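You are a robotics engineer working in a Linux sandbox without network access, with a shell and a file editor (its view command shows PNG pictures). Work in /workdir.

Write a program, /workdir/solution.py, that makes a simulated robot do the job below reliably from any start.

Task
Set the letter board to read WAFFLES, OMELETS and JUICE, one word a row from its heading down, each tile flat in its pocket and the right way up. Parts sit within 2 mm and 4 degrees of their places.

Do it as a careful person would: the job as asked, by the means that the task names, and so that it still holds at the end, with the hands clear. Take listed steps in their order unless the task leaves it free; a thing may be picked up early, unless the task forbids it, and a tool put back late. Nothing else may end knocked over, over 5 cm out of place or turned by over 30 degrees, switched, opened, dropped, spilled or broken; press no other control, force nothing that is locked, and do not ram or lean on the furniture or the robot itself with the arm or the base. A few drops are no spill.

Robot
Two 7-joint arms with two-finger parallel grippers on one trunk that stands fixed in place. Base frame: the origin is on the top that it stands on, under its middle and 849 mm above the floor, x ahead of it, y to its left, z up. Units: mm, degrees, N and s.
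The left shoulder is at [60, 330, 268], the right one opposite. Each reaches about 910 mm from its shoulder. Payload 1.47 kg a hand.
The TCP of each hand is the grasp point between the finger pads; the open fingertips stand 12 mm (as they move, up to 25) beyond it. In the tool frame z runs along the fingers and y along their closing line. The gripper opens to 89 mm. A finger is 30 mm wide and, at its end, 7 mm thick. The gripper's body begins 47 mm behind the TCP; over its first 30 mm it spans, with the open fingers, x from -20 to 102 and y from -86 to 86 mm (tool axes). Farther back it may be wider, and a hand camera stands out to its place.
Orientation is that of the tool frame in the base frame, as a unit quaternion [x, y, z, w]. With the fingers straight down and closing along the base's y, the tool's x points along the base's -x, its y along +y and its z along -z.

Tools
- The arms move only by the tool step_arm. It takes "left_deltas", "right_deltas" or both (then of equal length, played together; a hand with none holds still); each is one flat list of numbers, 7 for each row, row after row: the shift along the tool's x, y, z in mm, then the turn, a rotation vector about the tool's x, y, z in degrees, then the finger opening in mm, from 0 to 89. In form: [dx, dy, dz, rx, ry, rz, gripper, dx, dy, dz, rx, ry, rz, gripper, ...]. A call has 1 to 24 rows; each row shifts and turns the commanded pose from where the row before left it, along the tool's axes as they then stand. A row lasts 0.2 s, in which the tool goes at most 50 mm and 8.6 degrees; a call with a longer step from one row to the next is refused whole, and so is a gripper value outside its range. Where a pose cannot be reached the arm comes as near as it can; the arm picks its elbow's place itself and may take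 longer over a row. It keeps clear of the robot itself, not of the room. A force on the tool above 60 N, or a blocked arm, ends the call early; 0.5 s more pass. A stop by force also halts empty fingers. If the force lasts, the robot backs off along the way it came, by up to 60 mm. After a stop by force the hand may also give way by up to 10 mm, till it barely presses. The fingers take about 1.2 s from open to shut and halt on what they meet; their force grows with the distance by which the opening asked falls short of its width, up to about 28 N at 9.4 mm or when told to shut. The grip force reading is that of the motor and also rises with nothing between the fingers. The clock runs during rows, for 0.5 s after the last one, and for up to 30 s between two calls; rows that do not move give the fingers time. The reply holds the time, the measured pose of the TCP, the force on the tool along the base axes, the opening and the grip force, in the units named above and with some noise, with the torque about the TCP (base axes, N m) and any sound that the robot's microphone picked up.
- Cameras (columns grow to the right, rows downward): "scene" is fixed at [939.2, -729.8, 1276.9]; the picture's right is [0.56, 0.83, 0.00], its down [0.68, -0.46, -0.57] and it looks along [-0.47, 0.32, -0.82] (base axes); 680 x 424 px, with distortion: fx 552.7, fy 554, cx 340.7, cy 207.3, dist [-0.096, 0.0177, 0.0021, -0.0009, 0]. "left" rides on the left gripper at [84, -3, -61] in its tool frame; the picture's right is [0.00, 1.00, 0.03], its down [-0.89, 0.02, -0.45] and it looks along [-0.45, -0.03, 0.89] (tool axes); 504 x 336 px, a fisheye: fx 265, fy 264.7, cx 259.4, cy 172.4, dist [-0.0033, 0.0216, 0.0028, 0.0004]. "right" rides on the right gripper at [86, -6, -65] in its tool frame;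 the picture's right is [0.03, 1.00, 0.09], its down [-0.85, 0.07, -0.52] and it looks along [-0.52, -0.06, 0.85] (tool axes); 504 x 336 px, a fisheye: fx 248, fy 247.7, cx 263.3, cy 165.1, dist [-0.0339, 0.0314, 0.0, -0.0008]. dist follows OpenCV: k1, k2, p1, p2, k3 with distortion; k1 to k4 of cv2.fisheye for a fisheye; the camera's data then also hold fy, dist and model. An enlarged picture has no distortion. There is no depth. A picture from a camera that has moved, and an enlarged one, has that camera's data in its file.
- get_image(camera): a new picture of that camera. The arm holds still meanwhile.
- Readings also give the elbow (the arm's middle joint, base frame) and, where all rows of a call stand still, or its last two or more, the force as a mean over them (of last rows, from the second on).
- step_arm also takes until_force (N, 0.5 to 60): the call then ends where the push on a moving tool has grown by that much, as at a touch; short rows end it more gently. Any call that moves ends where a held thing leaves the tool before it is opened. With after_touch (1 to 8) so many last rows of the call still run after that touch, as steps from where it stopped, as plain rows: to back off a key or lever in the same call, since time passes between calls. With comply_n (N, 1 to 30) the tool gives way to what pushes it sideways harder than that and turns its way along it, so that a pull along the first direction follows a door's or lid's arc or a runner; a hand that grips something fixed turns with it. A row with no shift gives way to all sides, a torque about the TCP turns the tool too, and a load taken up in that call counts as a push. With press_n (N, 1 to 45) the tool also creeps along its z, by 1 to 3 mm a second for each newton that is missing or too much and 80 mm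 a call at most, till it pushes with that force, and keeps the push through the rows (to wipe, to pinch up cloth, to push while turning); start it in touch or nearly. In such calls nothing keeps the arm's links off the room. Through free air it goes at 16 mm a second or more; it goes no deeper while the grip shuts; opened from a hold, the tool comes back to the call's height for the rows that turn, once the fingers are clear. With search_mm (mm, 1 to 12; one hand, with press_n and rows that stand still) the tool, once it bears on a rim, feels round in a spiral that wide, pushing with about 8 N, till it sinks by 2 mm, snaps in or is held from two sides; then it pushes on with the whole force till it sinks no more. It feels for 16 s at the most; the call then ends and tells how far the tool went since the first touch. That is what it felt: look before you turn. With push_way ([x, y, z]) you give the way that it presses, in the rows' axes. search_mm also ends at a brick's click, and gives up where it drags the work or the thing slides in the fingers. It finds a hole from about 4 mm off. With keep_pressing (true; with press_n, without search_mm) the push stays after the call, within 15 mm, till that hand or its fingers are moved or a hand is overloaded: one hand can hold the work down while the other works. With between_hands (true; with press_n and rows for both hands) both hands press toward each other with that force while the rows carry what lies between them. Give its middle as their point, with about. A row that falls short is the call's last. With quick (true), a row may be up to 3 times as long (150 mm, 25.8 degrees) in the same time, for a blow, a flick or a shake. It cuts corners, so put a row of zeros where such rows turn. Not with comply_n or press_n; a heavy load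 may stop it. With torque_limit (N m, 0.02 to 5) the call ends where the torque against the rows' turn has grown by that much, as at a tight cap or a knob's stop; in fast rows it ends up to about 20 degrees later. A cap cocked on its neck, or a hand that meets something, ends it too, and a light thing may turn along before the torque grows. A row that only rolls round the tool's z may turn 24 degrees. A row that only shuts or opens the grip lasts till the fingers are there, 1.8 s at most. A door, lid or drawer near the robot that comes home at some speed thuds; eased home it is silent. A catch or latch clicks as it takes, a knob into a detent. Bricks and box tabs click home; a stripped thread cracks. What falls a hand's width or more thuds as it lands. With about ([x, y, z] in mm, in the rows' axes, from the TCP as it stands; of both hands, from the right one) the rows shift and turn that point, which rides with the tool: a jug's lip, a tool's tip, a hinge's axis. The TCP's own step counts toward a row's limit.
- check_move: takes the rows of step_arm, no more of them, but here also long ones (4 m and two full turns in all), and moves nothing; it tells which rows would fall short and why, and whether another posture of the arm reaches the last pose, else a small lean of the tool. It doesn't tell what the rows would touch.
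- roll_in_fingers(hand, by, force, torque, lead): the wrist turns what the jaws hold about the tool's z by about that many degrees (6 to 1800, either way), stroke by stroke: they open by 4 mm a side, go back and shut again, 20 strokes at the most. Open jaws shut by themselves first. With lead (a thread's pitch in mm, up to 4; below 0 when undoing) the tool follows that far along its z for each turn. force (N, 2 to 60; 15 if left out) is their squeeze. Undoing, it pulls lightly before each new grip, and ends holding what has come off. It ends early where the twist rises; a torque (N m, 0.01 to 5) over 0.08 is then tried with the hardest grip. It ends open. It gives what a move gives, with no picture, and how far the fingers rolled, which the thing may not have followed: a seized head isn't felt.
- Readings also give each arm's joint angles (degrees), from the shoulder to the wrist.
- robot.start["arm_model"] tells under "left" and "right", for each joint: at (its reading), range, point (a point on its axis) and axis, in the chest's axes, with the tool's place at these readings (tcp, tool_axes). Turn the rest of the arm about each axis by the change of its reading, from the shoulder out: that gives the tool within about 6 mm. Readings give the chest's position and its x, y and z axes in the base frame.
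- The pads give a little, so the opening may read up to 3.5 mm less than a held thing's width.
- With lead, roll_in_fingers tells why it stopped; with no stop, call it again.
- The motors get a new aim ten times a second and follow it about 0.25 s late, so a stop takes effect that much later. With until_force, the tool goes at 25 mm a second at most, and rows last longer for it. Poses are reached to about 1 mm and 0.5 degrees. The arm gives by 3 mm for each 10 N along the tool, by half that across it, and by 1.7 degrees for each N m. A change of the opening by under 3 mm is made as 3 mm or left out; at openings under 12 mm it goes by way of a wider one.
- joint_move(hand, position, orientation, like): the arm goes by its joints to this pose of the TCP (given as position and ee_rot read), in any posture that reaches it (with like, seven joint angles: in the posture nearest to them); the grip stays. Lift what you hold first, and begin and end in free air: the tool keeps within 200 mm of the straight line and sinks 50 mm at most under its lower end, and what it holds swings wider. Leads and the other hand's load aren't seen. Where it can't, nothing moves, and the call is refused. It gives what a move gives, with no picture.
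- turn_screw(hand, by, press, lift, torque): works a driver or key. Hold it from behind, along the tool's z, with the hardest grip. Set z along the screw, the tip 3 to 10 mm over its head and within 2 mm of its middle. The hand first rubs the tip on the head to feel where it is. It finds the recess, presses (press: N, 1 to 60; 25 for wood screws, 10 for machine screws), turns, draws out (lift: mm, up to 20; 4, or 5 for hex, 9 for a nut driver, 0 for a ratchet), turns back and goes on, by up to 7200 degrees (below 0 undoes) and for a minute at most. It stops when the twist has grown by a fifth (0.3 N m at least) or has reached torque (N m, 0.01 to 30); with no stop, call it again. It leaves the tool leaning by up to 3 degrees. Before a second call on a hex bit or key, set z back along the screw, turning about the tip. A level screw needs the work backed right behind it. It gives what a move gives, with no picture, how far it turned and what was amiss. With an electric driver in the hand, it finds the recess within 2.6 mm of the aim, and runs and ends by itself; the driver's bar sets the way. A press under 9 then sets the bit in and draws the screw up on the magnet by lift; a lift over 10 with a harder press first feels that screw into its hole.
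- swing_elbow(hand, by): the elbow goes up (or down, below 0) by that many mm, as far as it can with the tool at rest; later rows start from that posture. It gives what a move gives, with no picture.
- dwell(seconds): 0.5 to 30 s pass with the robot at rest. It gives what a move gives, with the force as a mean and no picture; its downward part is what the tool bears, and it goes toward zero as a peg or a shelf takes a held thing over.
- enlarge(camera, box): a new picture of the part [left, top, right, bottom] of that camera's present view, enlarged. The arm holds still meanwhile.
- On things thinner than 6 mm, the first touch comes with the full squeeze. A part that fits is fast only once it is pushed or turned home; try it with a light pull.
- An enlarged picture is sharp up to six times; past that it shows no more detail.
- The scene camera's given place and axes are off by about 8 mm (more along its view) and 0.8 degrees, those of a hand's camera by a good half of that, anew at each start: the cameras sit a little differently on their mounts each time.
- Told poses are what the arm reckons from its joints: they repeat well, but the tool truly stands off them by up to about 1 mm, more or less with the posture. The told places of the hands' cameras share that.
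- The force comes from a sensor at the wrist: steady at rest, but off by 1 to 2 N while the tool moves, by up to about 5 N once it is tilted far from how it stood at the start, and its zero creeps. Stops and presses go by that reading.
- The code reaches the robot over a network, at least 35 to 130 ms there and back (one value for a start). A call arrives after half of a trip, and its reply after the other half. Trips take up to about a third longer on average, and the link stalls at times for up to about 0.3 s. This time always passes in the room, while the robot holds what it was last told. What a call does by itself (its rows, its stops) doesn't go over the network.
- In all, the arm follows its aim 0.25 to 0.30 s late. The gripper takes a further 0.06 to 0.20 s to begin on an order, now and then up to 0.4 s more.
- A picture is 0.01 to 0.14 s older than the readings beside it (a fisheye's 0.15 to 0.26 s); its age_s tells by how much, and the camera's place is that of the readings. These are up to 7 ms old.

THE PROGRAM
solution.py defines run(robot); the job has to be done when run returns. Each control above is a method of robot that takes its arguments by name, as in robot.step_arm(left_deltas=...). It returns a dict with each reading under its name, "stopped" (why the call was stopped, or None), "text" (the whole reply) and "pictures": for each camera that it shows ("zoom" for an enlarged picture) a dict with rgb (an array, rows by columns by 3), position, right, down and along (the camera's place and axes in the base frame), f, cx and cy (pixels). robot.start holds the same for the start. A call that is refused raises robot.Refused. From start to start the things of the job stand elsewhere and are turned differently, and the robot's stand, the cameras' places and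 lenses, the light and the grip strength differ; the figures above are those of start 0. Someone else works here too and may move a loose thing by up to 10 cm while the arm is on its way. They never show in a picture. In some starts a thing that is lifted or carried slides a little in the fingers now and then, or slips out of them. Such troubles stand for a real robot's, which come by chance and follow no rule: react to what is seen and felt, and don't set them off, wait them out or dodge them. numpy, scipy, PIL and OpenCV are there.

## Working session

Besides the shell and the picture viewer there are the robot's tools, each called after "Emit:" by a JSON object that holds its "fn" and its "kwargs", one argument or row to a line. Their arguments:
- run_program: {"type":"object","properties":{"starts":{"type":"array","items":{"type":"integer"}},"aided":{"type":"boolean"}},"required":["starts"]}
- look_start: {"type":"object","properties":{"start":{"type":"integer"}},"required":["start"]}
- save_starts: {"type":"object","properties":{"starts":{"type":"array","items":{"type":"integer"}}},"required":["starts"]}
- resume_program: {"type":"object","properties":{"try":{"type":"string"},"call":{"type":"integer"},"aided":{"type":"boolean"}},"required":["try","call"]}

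Start 0 reads:
time: 0.0
left_position: [523.8, -9.4, 256.1]
left_ee_rot: [0.0, 1.0, 0.0, 0.0]
left_ft_force: [0.0, 0.0, 0.0]
left_ft_torque: [0.0, 0.0, 0.0]
left_gripper_width: 88.9
left_grip_force: 0.0
left_joint angles: [18.3, 21.0, 22.2, 86.7, -8.1, 73.9, -138.7]
left_elbow: [195.9, 264.0, 524.1]
right_position: [232.7, -691.4, 339.5]
right_ee_rot: [0.0, 1.0, 0.0, 0.0]
right_ft_force: [0.0, 0.0, 0.0]
right_ft_torque: [0.0, 0.0, 0.0]
right_gripper_width: 88.9
right_grip_force: 0.1
right_joint angles: [-88.0, -16.3, 20.0, 114.3, 5.6, 81.1, 110.4]
right_elbow: [77.0, -295.0, 563.0]
chest position: [-0.0, -0.0, 268.0]
chest axes: [[1.0, 0.0, 0.0], [0.0, 1.0, 0.0], [0.0, 0.0, 1.0]]
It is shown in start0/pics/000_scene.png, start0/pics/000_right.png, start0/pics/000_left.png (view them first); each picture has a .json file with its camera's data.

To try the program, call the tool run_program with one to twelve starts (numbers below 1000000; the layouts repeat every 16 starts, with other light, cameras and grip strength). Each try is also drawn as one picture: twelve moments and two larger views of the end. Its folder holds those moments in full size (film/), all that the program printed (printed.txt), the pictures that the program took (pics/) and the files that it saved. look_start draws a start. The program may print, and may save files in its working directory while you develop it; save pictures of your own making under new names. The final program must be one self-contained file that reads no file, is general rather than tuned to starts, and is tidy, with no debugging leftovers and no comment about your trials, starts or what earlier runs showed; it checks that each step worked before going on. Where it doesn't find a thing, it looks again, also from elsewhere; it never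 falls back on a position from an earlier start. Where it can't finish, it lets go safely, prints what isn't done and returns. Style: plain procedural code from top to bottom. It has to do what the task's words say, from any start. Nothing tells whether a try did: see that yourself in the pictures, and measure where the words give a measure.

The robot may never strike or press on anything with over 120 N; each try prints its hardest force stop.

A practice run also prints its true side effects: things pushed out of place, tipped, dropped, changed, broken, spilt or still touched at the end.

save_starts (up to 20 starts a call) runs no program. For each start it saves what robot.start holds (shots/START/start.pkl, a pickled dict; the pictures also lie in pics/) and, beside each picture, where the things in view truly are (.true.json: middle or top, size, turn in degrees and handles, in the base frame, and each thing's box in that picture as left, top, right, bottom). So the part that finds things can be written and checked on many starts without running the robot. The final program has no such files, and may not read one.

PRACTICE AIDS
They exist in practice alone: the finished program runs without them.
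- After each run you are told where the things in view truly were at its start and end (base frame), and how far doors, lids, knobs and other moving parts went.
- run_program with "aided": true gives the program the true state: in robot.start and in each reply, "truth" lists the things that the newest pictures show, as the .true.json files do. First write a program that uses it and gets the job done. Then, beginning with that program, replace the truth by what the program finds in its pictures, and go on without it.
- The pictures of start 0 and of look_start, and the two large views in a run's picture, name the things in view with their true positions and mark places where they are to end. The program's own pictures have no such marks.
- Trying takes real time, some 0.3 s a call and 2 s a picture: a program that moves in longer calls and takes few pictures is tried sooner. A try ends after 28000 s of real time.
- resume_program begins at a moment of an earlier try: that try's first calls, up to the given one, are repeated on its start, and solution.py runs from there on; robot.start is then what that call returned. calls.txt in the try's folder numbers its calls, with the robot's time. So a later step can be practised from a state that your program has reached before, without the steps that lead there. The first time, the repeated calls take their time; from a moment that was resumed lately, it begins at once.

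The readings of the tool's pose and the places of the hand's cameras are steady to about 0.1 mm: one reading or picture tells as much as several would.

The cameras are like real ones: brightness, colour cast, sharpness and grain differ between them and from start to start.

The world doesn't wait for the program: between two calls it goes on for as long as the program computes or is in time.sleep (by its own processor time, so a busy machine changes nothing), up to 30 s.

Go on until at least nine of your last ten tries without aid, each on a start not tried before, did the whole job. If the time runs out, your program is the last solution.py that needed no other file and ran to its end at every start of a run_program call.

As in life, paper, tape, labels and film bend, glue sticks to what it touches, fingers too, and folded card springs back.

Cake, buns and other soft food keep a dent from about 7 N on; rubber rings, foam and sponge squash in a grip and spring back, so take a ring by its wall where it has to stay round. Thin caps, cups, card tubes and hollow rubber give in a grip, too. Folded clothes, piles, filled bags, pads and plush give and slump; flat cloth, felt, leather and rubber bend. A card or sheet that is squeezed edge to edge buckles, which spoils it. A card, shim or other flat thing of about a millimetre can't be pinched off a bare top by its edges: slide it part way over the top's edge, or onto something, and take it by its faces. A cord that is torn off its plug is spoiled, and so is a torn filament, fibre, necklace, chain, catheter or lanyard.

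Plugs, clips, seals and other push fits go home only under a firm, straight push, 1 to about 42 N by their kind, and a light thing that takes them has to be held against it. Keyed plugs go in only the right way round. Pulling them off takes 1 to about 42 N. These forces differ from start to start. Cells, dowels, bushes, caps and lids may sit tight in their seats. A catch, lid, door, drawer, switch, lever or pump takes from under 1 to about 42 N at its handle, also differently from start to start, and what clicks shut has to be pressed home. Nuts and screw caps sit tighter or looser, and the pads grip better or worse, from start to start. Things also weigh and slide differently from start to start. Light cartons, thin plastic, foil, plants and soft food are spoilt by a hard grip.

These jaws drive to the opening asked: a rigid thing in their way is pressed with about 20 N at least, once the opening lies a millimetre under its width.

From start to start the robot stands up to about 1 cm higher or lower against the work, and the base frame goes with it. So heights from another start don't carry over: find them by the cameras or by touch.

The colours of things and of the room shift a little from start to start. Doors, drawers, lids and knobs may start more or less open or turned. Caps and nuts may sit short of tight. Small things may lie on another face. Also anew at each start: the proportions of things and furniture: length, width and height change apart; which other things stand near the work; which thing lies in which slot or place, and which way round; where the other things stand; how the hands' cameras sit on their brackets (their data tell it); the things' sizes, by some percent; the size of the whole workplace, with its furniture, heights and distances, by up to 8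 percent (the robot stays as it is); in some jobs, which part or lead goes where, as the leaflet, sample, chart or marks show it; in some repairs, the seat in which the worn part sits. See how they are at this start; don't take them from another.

```bash
cd /workdir; ls -laR . | head -50; cat start0/pics/*.json; nproc; free -g; python3 -c "import cv2, scipy, numpy, PIL; print(cv2.__version__, scipy.__version__, numpy.__version__, PIL.__version__)"
```

```text
.:
total 16
drwxr-xr-x  4 agent agent 4096 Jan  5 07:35 .
drwxr-xr-x 22 root  root  4096 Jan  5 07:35 ..
drwxr-xr-x  2 agent agent 4096 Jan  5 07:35 pics
drwxr-xr-x  3 agent agent 4096 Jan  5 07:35 start0

./pics:
total 8
drwxr-xr-x 2 agent agent 4096 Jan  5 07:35 .
drwxr-xr-x 4 agent agent 4096 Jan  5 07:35 ..

./start0:
total 12
drwxr-xr-x 3 agent agent 4096 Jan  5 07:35 .
drwxr-xr-x 4 agent agent 4096 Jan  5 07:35 ..
drwxr-xr-x 2 agent agent 4096 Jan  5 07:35 pics

./start0/pics:
total 896
drwxr-xr-x 2 agent agent   4096 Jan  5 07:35 .
drwxr-xr-x 3 agent agent   4096 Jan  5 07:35 ..
-rw-r--r-- 1 agent agent    272 Jan  1  1970 000_left.json
-rw-r--r-- 1 agent agent 218922 Jan  1  1970 000_left.png
-rw-r--r-- 1 agent agent    272 Jan  1  1970 000_right.json
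-rw-r--r-- 1 agent agent 260862 Jan  1  1970 000_right.png
-rw-r--r-- 1 agent agent    273 Jan  1  1970 000_scene.json
-rw-r--r-- 1 agent agent 411854 Jan  1  1970 000_scene.png
{"position": [438.9, -11.9, 317.6], "right": [-0.0017, 0.9996, -0.0307], "down": [0.892, 0.0155, 0.4519], "along": [0.4521, -0.0265, -0.8916], "f": 265.0, "cx": 259.4, "cy": 172.4, "fy": 264.7, "dist": [-0.0033, 0.0216, 0.0028, 0.0004], "model": "fisheye", "age_s": 0.224}{"position": [146.1, -698.2, 404.5], "right": [-0.0284, 0.9954, -0.0913], "down": [0.8533, 0.0717, 0.5166], "along": [0.5207, -0.0633, -0.8514], "f": 248.0, "cx": 263.3, "cy": 165.1, "fy": 247.7, "dist": [-0.0339, 0.0314, 0.0, -0.0008], "model": "fisheye", "age_s": 0.203}{"position": [939.2, -729.8, 1276.9], "right": [0.5569, 0.8306, 0.0], "down": [0.6837, -0.4584, -0.5679], "along": [-0.4717, 0.3162, -0.8231], "f": 552.7, "cx": 340.7, "cy": 207.3, "fy": 554.0, "dist": [-0.096, 0.0177, 0.0021, -0.0009, 0], "model": "radial", "age_s": 0.04}2
               total        used        free      shared  buff/cache   available
Mem:               3           0           3           0           0           3
Swap:              0           0           0
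4.12.0 1.16.1 2.3.5 12.3.0
```

View /workdir/start0/pics/000_scene.png

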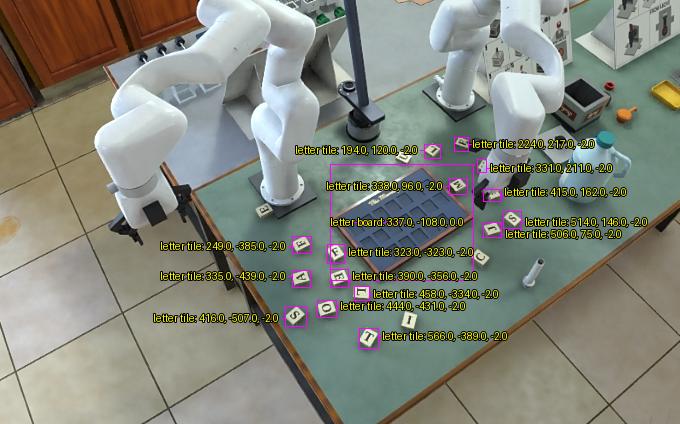

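View /workdir/start0/pics/000_left.png

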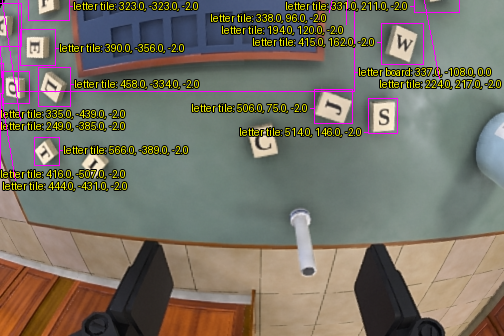

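View /workdir/start0/pics/000_right.png

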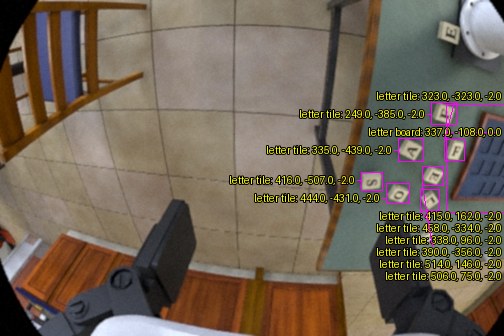

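Emit:
{"fn": "save_starts", "kwargs": {
  "starts": [0,1,2,3,4,5,6,7,8,9,10,11,12,13,14,15]
}}

```text
shots/0: start.pkl, pics/000_scene.true.json, pics/000_right.true.json, pics/000_left.true.json
shots/1: start.pkl, pics/000_scene.true.json, pics/000_right.true.json, pics/000_left.true.json
shots/2: start.pkl, pics/000_scene.true.json, pics/000_right.true.json, pics/000_left.true.json
shots/3: start.pkl, pics/000_scene.true.json, pics/000_right.true.json, pics/000_left.true.json
shots/4: start.pkl, pics/000_scene.true.json, pics/000_right.true.json, pics/000_left.true.json
shots/5: start.pkl, pics/000_scene.true.json, pics/000_right.true.json, pics/000_left.true.json
shots/6: start.pkl, pics/000_scene.true.json, pics/000_right.true.json, pics/000_left.true.json
shots/7: start.pkl, pics/000_scene.true.json, pics/000_right.true.json, pics/000_left.true.json
shots/8: start.pkl, pics/000_scene.true.json, pics/000_right.true.json, pics/000_left.true.json
shots/9: start.pkl, pics/000_scene.true.json, pics/000_right.true.json, pics/000_left.true.json
shots/10: start.pkl, pics/000_scene.true.json, pics/000_right.true.json, pics/000_left.true.json
shots/11: start.pkl, pics/000_scene.true.json, pics/000_right.true.json, pics/000_left.true.json
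shots/12: start.pkl, pics/000_scene.true.json, pics/000_right.true.json, pics/000_left.true.json
shots/13: start.pkl, pics/000_scene.true.json, pics/000_right.true.json, pics/000_left.true.json
shots/14: start.pkl, pics/000_scene.true.json, pics/000_right.true.json, pics/000_left.true.json
shots/15: start.pkl, pics/000_scene.true.json, pics/000_right.true.json, pics/000_left.true.json
```

```bash
cd /workdir; ls -R shots | head -30; cat shots/0/pics/*scene*.true.json
```

```text
shots:
0
1
10
11
12
13
14
15
2
3
4
5
6
7
8
9

shots/0:
pics
start.pkl

shots/0/pics:
000_left.json
000_left.png
000_left.true.json
000_right.json
000_right.png
000_right.true.json
000_scene.json
{"time_s": 0.0, "things": [{"name": "letter board", "centre": [337.0, -108.0, 0.0], "size": [329.0, 225.0, 17.0], "yaw": 91.0, "tilt": 0, "foot_top_z": [-9.0, 8.0], "box": [330, 164, 473, 280]}, {"name": "letter tile", "centre": [415.0, 162.0, -2.0], "size": [31.0, 39.0, 14.0], "yaw": 78.0, "tilt": 0, "foot_top_z": [-9.0, 5.0], "box": [483, 189, 500, 201]}, {"name": "letter tile", "centre": [335.0, -439.0, -2.0], "size": [31.0, 39.0, 14.0], "yaw": 163.0, "tilt": 0, "foot_top_z": [-9.0, 5.0], "box": [292, 270, 310, 287]}, {"name": "letter tile", "centre": [249.0, -385.0, -2.0], "size": [31.0, 39.0, 14.0], "yaw": 176.0, "tilt": 0, "foot_top_z": [-9.0, 5.0], "box": [292, 236, 311, 253]}, {"name": "letter tile", "centre": [323.0, -323.0, -2.0], "size": [31.0, 39.0, 14.0], "yaw": 89.0, "tilt": 0, "foot_top_z": [-9.0, 5.0], "box": [327, 244, 344, 263]}, {"name": "letter tile", "centre": [458.0, -334.0, -2.0], "size": [31.0, 39.0, 14.0], "yaw": -39.0, "tilt": 0, "foot_top_z": [-9.0, 5.0], "box": [354, 286, 369, 300]}, {"name": "letter tile", "centre": [331.0, 211.0, -2.0], "size": [31.0, 39.0, 14.0], "yaw": -159.0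, "tilt": 0, "foot_top_z": [-9.0, 5.0], "box": [477, 159, 486, 172]}, {"name": "letter tile", "centre": [416.0, -507.0, -2.0], "size": [31.0, 39.0, 14.0], "yaw": 11.0, "tilt": 0, "foot_top_z": [-9.0, 5.0], "box": [285, 306, 306, 326]}, {"name": "letter tile", "centre": [444.0, -431.0, -2.0], "size": [31.0, 39.0, 14.0], "yaw": 164.0, "tilt": 0, "foot_top_z": [-9.0, 5.0], "box": [317, 300, 336, 317]}, {"name": "letter tile", "centre": [338.0, 96.0, -2.0], "size": [31.0, 39.0, 14.0], "yaw": 178.0, "tilt": 0, "foot_top_z": [-9.0, 5.0], "box": [449, 178, 467, 194]}, {"name": "letter tile", "centre": [390.0, -356.0, -2.0], "size": [31.0, 39.0, 14.0], "yaw": -12.0, "tilt": 0, "foot_top_z": [-9.0, 5.0], "box": [330, 269, 348, 287]}, {"name": "letter tile", "centre": [194.0, 120.0, -2.0], "size": [31.0, 39.0, 14.0], "yaw": -167.0, "tilt": 0, "foot_top_z": [-9.0, 5.0], "box": [424, 144, 440, 158]}, {"name": "letter tile", "centre": [224.0, 217.0, -2.0], "size": [31.0, 39.0, 14.0], "yaw": 119.0, "tilt": 0, "foot_top_z": [-9.0, 5.0], "box": [454, 137, 468, 151]}, {"name": "letter tile", "centre": [566.0, -389.0, -2.0], "size": [31.0, 39.0, 14.0], "yaw": 25.0, "tilt": 0, "foot_top_z": [-9.0, 5.0], "box": [359, 328, 378, 348]}, {"name": "letter tile", "centre": [514.0, 146.0, -2.0], "size": [31.0, 39.0, 14.0], "yaw": 98.0, "tilt": 0, "foot_top_z": [-9.0, 5.0], "box": [503, 211, 521, 228]}, {"name": "letter tile", "centre": [506.0, 75.0, -2.0], "size": [31.0, 39.0, 14.0], "yaw": 164.0, "tilt": 0, "foot_top_z": [-9.0, 5.0], "box": [483, 222, 501, 237]}]}
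```

```bash
cd /workdir; mkdir -p dev; cat > dev/a.py <<'E'
import pickle, json, numpy as np, cv2
s=pickle.load(open('shots/0/start.pkl','rb'))
for k,v in s.items():
    if k=='pictures':
        for c,p in v.items(): print(c,{a:(b.shape if hasattr(b,'shape') and a=='rgb' else b) for a,b in p.items()})
    else: print(k,repr(v))
for i in range(16):
    T={}
    for c in ['scene','left','right']:
        for t in json.load(open(f'shots/{i}/pics/000_{c}.true.json'))['things']:
            T[(t['name'],tuple(t['centre']))]=t
    names={}
    for t in T.values(): names[t['name']]=names.get(t['name'],0)+1
    b=[t for t in T.values() if 'board' in t['name']][0]
    tl=[t for t in T.values() if 'tile' in t['name']]
    P=np.array([t['centre'] for t in tl])
    s=pickle.load(open(f'shots/{i}/start.pkl','rb'))
    print(i,names,{k:v for k,v in b.items() if k not in('name','box')},tl[0]['size'],P.min(0),P.max(0),set(t['tilt'] for t in tl),s['left_position'],s['right_position'],s['left_ee_rot'],s['pictures']['scene']['position'])
for k in range(4):
    ims=[cv2.imread(f'shots/{i}/pics/000_scene.png') for i in range(4*k,4*k+4)]
    cv2.imwrite(f'dev/m{k}.png',cv2.resize(np.vstack([np.hstack(ims[:2]),np.hstack(ims[2:])]),None,fx=1.4,fy=1.4,interpolation=cv2.INTER_CUBIC))
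E
python3 dev/a.py
```

```text
stopped None
text 'time: 0.0\nleft_position: [523.8, -9.4, 256.1]\nleft_ee_rot: [0.0, 1.0, 0.0, 0.0]\nleft_ft_force: [0.0, 0.0, 0.0]\nleft_ft_torque: [0.0, 0.0, 0.0]\nleft_gripper_width: 88.9\nleft_grip_force: 0.0\nleft_joint angles: [18.3, 21.0, 22.2, 86.7, -8.1, 73.9, -138.7]\nleft_elbow: [195.9, 264.0, 524.1]\nright_position: [232.7, -691.4, 339.5]\nright_ee_rot: [0.0, 1.0, 0.0, 0.0]\nright_ft_force: [0.0, 0.0, 0.0]\nright_ft_torque: [0.0, 0.0, 0.0]\nright_gripper_width: 88.9\nright_grip_force: 0.1\nright_joint angles: [-88.0, -16.3, 20.0, 114.3, 5.6, 81.1, 110.4]\nright_elbow: [77.0, -295.0, 563.0]\nchest position: [-0.0, -0.0, 268.0]\nchest axes: [[1.0, 0.0, 0.0], [0.0, 1.0, 0.0], [0.0, 0.0, 1.0]]'
time 0.0
left_position [523.8, -9.4, 256.1]
left_ee_rot [0.0, 1.0, 0.0, 0.0]
left_ft_force [0.0, 0.0, 0.0]
left_ft_torque [0.0, 0.0, 0.0]
left_gripper_width 88.9
left_grip_force 0.0
left_joint angles [18.3, 21.0, 22.2, 86.7, -8.1, 73.9, -138.7]
left_elbow [195.9, 264.0, 524.1]
right_position [232.7, -691.4, 339.5]
right_ee_rot [0.0, 1.0, 0.0, 0.0]
right_ft_force [0.0, 0.0, 0.0]
right_ft_torque [0.0, 0.0, 0.0]
right_gripper_width 88.9
right_grip_force 0.1
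right_joint angles [-88.0, -16.3, 20.0, 114.3, 5.6, 81.1, 110.4]
right_elbow [77.0, -295.0, 563.0]
chest position [-0.0, -0.0, 268.0]
chest axes [[1.0, 0.0, 0.0], [0.0, 1.0, 0.0], [0.0, 0.0, 1.0]]
scene {'position': array([ 939.2, -729.8, 1276.9]), 'right': array([0.5569, 0.8306, 0.    ]), 'down': array([ 0.6837, -0.4584, -0.5679]), 'along': array([-0.4717,  0.3162, -0.8231]), 'f': 552.7, 'cx': 340.7, 'cy': 207.3, 'fy': 554.0, 'dist': array([-0.096 ,  0.0177,  0.0021, -0.0009,  0.    ]), 'model': 'radial', 'age_s': 0.04, 'rgb': (424, 680, 3)}
right {'position': array([ 146.1, -698.2,  404.5]), 'right': array([-0.0284,  0.9954, -0.0913]), 'down': array([0.8533, 0.0717, 0.5166]), 'along': array([ 0.5207, -0.0633, -0.8514]), 'f': 248.0, 'cx': 263.3, 'cy': 165.1, 'fy': 247.7, 'dist': array([-0.0339,  0.0314,  0.    , -0.0008]), 'model': 'fisheye', 'age_s': 0.203, 'rgb': (336, 504, 3)}
left {'position': array([438.9, -11.9, 317.6]), 'right': array([-0.0017,  0.9996, -0.0307]), 'down': array([0.892 , 0.0155, 0.4519]), 'along': array([ 0.4521, -0.0265, -0.8916]), 'f': 265.0, 'cx': 259.4, 'cy': 172.4, 'fy': 264.7, 'dist': array([-0.0033,  0.0216,  0.0028,  0.0004]), 'model': 'fisheye', 'age_s': 0.224, 'rgb': (336, 504, 3)}
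arm_model {'left': {'at': [18.26, 20.96, 22.16, 86.74, -8.07, 73.86, -138.67], 'range': [[-175.0, 175.0], [-116.0, 118.0], [-175.0, 175.0], [-3.0, 181.0], [-175.0, 175.0], [-95.0, 178.0], [-175.0, 175.0]], 'point': [[60.0, 330.0, 0.0], [60.0, 330.0, 0.0], [159.5, 297.2, 273.7], [196.4, 264.1, 256.3], [466.7, 40.9, 234.9], [466.7, 40.9, 234.9], [523.8, -9.3, 137.9]], 'axis': [[0.0, 0.0, -1.0], [0.3133, 0.9496, 0.0], [-0.3397, 0.1121, -0.9338], [0.6247, 0.7692, -0.1349], [-0.7214, 0.6345, 0.2776], [0.6605, 0.7508, 0.0], [-0.0003, 0.0002, 1.0]], 'slides': [False, False, False, False, False, False, False], 'tcp': [523.8, -9.3, -11.9], 'tool_axes': [[-1.0, 0.0001, -0.0003], [0.0001, 1.0, -0.0002], [0.0003, -0.0002, -1.0]]}, 'right': {'at': [-87.99, -16.29, 20.02, 114.28, 5.57, 81.1, 110.39], 'range': [[-175.0, 175.0], [-116.0, 118.0], [-175.0, 175.0], [-3.0, 181.0], [-175.0, 175.0], [-95.0, 178.0], [-175.0, 175.0]], 'point': [[60.0, -330.0, 0.0], [60.0, -330.0, 0.0], [57.1, -247.8, 281.3], [76.7, -294.5, 295.1], [206.0, -620.2, 318.4], [206.0, -620.2, 318.4], [232.5, -691.4, 221.5]], 'axis': [[0.0, 0.0, 1.0], [0.9994, 0.035, 0.0], [-0.0098, 0.2804, 0.9598], [0.9275, 0.3613, -0.0961], [0.3447, -0.9259, -0.1544], [0.9372, 0.3489, -0.0001], [0.0, -0.0004, -1.0]], 'slides': [False, False, False, False, False, False, False], 'tcp': [232.6, -691.5, 71.7], 'tool_axes': [[-1.0, -0.0006, 0.0], [-0.0006, 1.0, -0.0004], [0.0, -0.0004, -1.0]]}}
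0 {'letter board': 1, 'letter tile': 15} {'centre': [337.0, -108.0, 0.0], 'size': [329.0, 225.0, 17.0], 'yaw': 91.0, 'tilt': 0, 'foot_top_z': [-9.0, 8.0]} [31.0, 39.0, 14.0] [ 194. -507.   -2.] [566. 217.  -2.] {0} [523.8, -9.4, 256.1] [232.7, -691.4, 339.5] [0.0, 1.0, 0.0, 0.0] [ 939.2 -729.8 1276.9]
1 {'letter board': 1, 'letter tile': 15} {'centre': [368.0, -51.0, 0.0], 'size': [381.0, 260.0, 19.0], 'yaw': 99.0, 'tilt': 0, 'foot_top_z': [-10.0, 9.0]} [36.0, 45.0, 16.0] [ 106. -392.   -2.] [640. 459.  -2.] {0} [378.6, 100.9, 330.3] [386.7, -253.8, 324.8] [0.0, 1.0, 0.0, 0.001] [1013.8  184.   842.1]
2 {'letter board': 1, 'letter tile': 15} {'centre': [379.0, 217.0, 3.0], 'size': [342.0, 233.0, 16.0], 'yaw': -101.0, 'tilt': 0, 'foot_top_z': [-5.0, 11.0]} [32.0, 40.0, 13.0] [ 106. -212.    2.] [577. 542.   2.] {0} [378.3, 266.2, 343.0] [387.8, -53.2, 285.6] [0.001, 1.0, 0.0, 0.0] [1084.4   47.4  734.4]
3 {'letter board': 1, 'letter tile': 15} {'centre': [399.0, 1.0, 6.0], 'size': [346.0, 236.0, 20.0], 'yaw': 90.0, 'tilt': 0, 'foot_top_z': [-4.0, 16.0]} [33.0, 41.0, 16.0] [ 220. -408.    4.] [683. 433.   4.] {0} [461.1, 326.6, 309.9] [458.5, -60.1, 239.1] [0.0, 1.0, 0.0, 0.0] [1089.5  255.3  726.1]
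4 {'letter board': 1, 'letter tile': 15} {'centre': [382.0, 47.0, 8.0], 'size': [389.0, 266.0, 19.0], 'yaw': 92.0, 'tilt': 0, 'foot_top_z': [-1.0, 17.0]} [37.0, 46.0, 15.0] [  94. -348.    6.] [620. 543.   6.] {0} [378.4, 100.8, 332.7] [444.6, -304.5, 238.0] [0.0, 1.0, 0.0, 0.0] [1067.1 -274.4  751.9]
5 {'letter board': 1, 'letter tile': 15} {'centre': [278.0, -21.0, 1.0], 'size': [309.0, 211.0, 15.0], 'yaw': 83.0, 'tilt': 0, 'foot_top_z': [-6.0, 9.0]} [29.0, 36.0, 13.0] [ 157. -344.    0.] [654. 442.   0.] {0} [376.8, 105.9, 308.1] [345.5, -184.5, 340.8] [0.0, 1.0, 0.0, 0.0] [865.9 117.1 962.7]
6 {'letter board': 1, 'letter tile': 15} {'centre': [367.0, -32.0, 2.0], 'size': [337.0, 230.0, 17.0], 'yaw': 89.0, 'tilt': 0, 'foot_top_z': [-7.0, 11.0]} [32.0, 40.0, 14.0] [ 183. -427.    0.] [609. 411.   0.] {0} [425.1, 267.6, 270.9] [384.6, -73.2, 327.5] [0.0, 1.0, 0.0, 0.0] [1202.2  127.7  642.9]
7 {'letter board': 1, 'letter tile': 15} {'centre': [367.0, 6.0, 5.0], 'size': [313.0, 214.0, 18.0], 'yaw': -86.0, 'tilt': 0, 'foot_top_z': [-4.0, 14.0]} [29.0, 37.0, 15.0] [  43. -467.    3.] [589. 374.   3.] {0} [358.7, 156.8, 339.6] [428.1, -174.8, 258.8] [0.0, 1.0, 0.0, 0.0] [1132.9 -117.4  656.3]
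8 {'letter board': 1, 'letter tile': 15} {'centre': [369.0, 31.0, 6.0], 'size': [357.0, 244.0, 18.0], 'yaw': -99.0, 'tilt': 0, 'foot_top_z': [-2.0, 15.0]} [34.0, 42.0, 15.0] [ 175. -408.    5.] [628. 405.   5.] {0} [459.5, 57.5, 238.1] [414.9, -329.9, 261.9] [0.0, 1.0, 0.0, 0.0] [579.1 637.7 777.7]
9 {'letter board': 1, 'letter tile': 15} {'centre': [328.0, -18.0, 6.0], 'size': [323.0, 221.0, 16.0], 'yaw': 91.0, 'tilt': 0, 'foot_top_z': [-2.0, 14.0]} [30.0, 38.0, 13.0] [ 100. -360.    5.] [578. 376.   5.] {0} [526.7, 18.3, 258.0] [384.3, -356.6, 304.2] [0.0, 1.0, 0.0, 0.0] [1069.9   73.7  697.4]
10 {'letter board': 1, 'letter tile': 15} {'centre': [315.0, 397.0, 5.0], 'size': [297.0, 203.0, 15.0], 'yaw': -78.0, 'tilt': 0, 'foot_top_z': [-2.0, 12.0]} [28.0, 35.0, 12.0] [ 48. 109.   4.] [548. 682.   4.] {0} [68.4, 730.4, 321.0] [386.4, 62.7, 310.5] [0.0, 1.0, 0.0, 0.0] [945.  414.7 688.2]
11 {'letter board': 1, 'letter tile': 15} {'centre': [346.0, 30.0, 0.0], 'size': [343.0, 234.0, 19.0], 'yaw': 96.0, 'tilt': 0, 'foot_top_z': [-10.0, 9.0]} [32.0, 40.0, 16.0] [ 157. -273.   -2.] [601. 404.  -2.] {0} [376.6, 268.7, 292.8] [381.8, -86.7, 335.5] [-0.001, 1.0, -0.001, 0.0] [1079.2  286.8  637.6]
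12 {'letter board': 1, 'letter tile': 15} {'centre': [368.0, 22.0, 2.0], 'size': [336.0, 229.0, 15.0], 'yaw': 95.0, 'tilt': 0, 'foot_top_z': [-5.0, 9.0]} [32.0, 40.0, 12.0] [  81. -316.    1.] [576. 268.   1.] {0} [279.8, 665.1, 340.3] [390.3, -33.2, 282.2] [0.0, 1.0, 0.0, -0.001] [574.3 919.6 803.3]
13 {'letter board': 1, 'letter tile': 15} {'centre': [337.0, -31.0, 4.0], 'size': [313.0, 214.0, 15.0], 'yaw': -94.0, 'tilt': 0, 'foot_top_z': [-4.0, 11.0]} [29.0, 37.0, 12.0] [ 109. -425.    3.] [523. 353.   3.] {0} [452.7, 282.0, 241.0] [447.1, -118.8, 288.0] [0.0, 1.0, -0.001, 0.001] [  77.1 -765.4  734.9]
14 {'letter board': 1, 'letter tile': 15} {'centre': [339.0, 68.0, 4.0], 'size': [316.0, 216.0, 17.0], 'yaw': 10.0, 'tilt': 0, 'foot_top_z': [-4.0, 13.0]} [30.0, 37.0, 14.0] [   6. -225.    3.] [744. 229.   3.] {0} [413.7, 208.2, 247.6] [452.0, -99.7, 248.8] [-0.003, 1.0, 0.001, -0.001] [1412.7  449.8 1371.2]
15 {'letter board': 1, 'letter tile': 15} {'centre': [334.0, -6.0, 4.0], 'size': [371.0, 253.0, 17.0], 'yaw': 91.0, 'tilt': 0, 'foot_top_z': [-5.0, 12.0]} [35.0, 44.0, 14.0] [  68. -423.    2.] [595. 352.   2.] {0} [437.7, 306.3, 246.3] [386.3, -66.1, 301.8] [-0.001, 1.0, 0.0, 0.0] [1123.4 -231.   702.8]
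```

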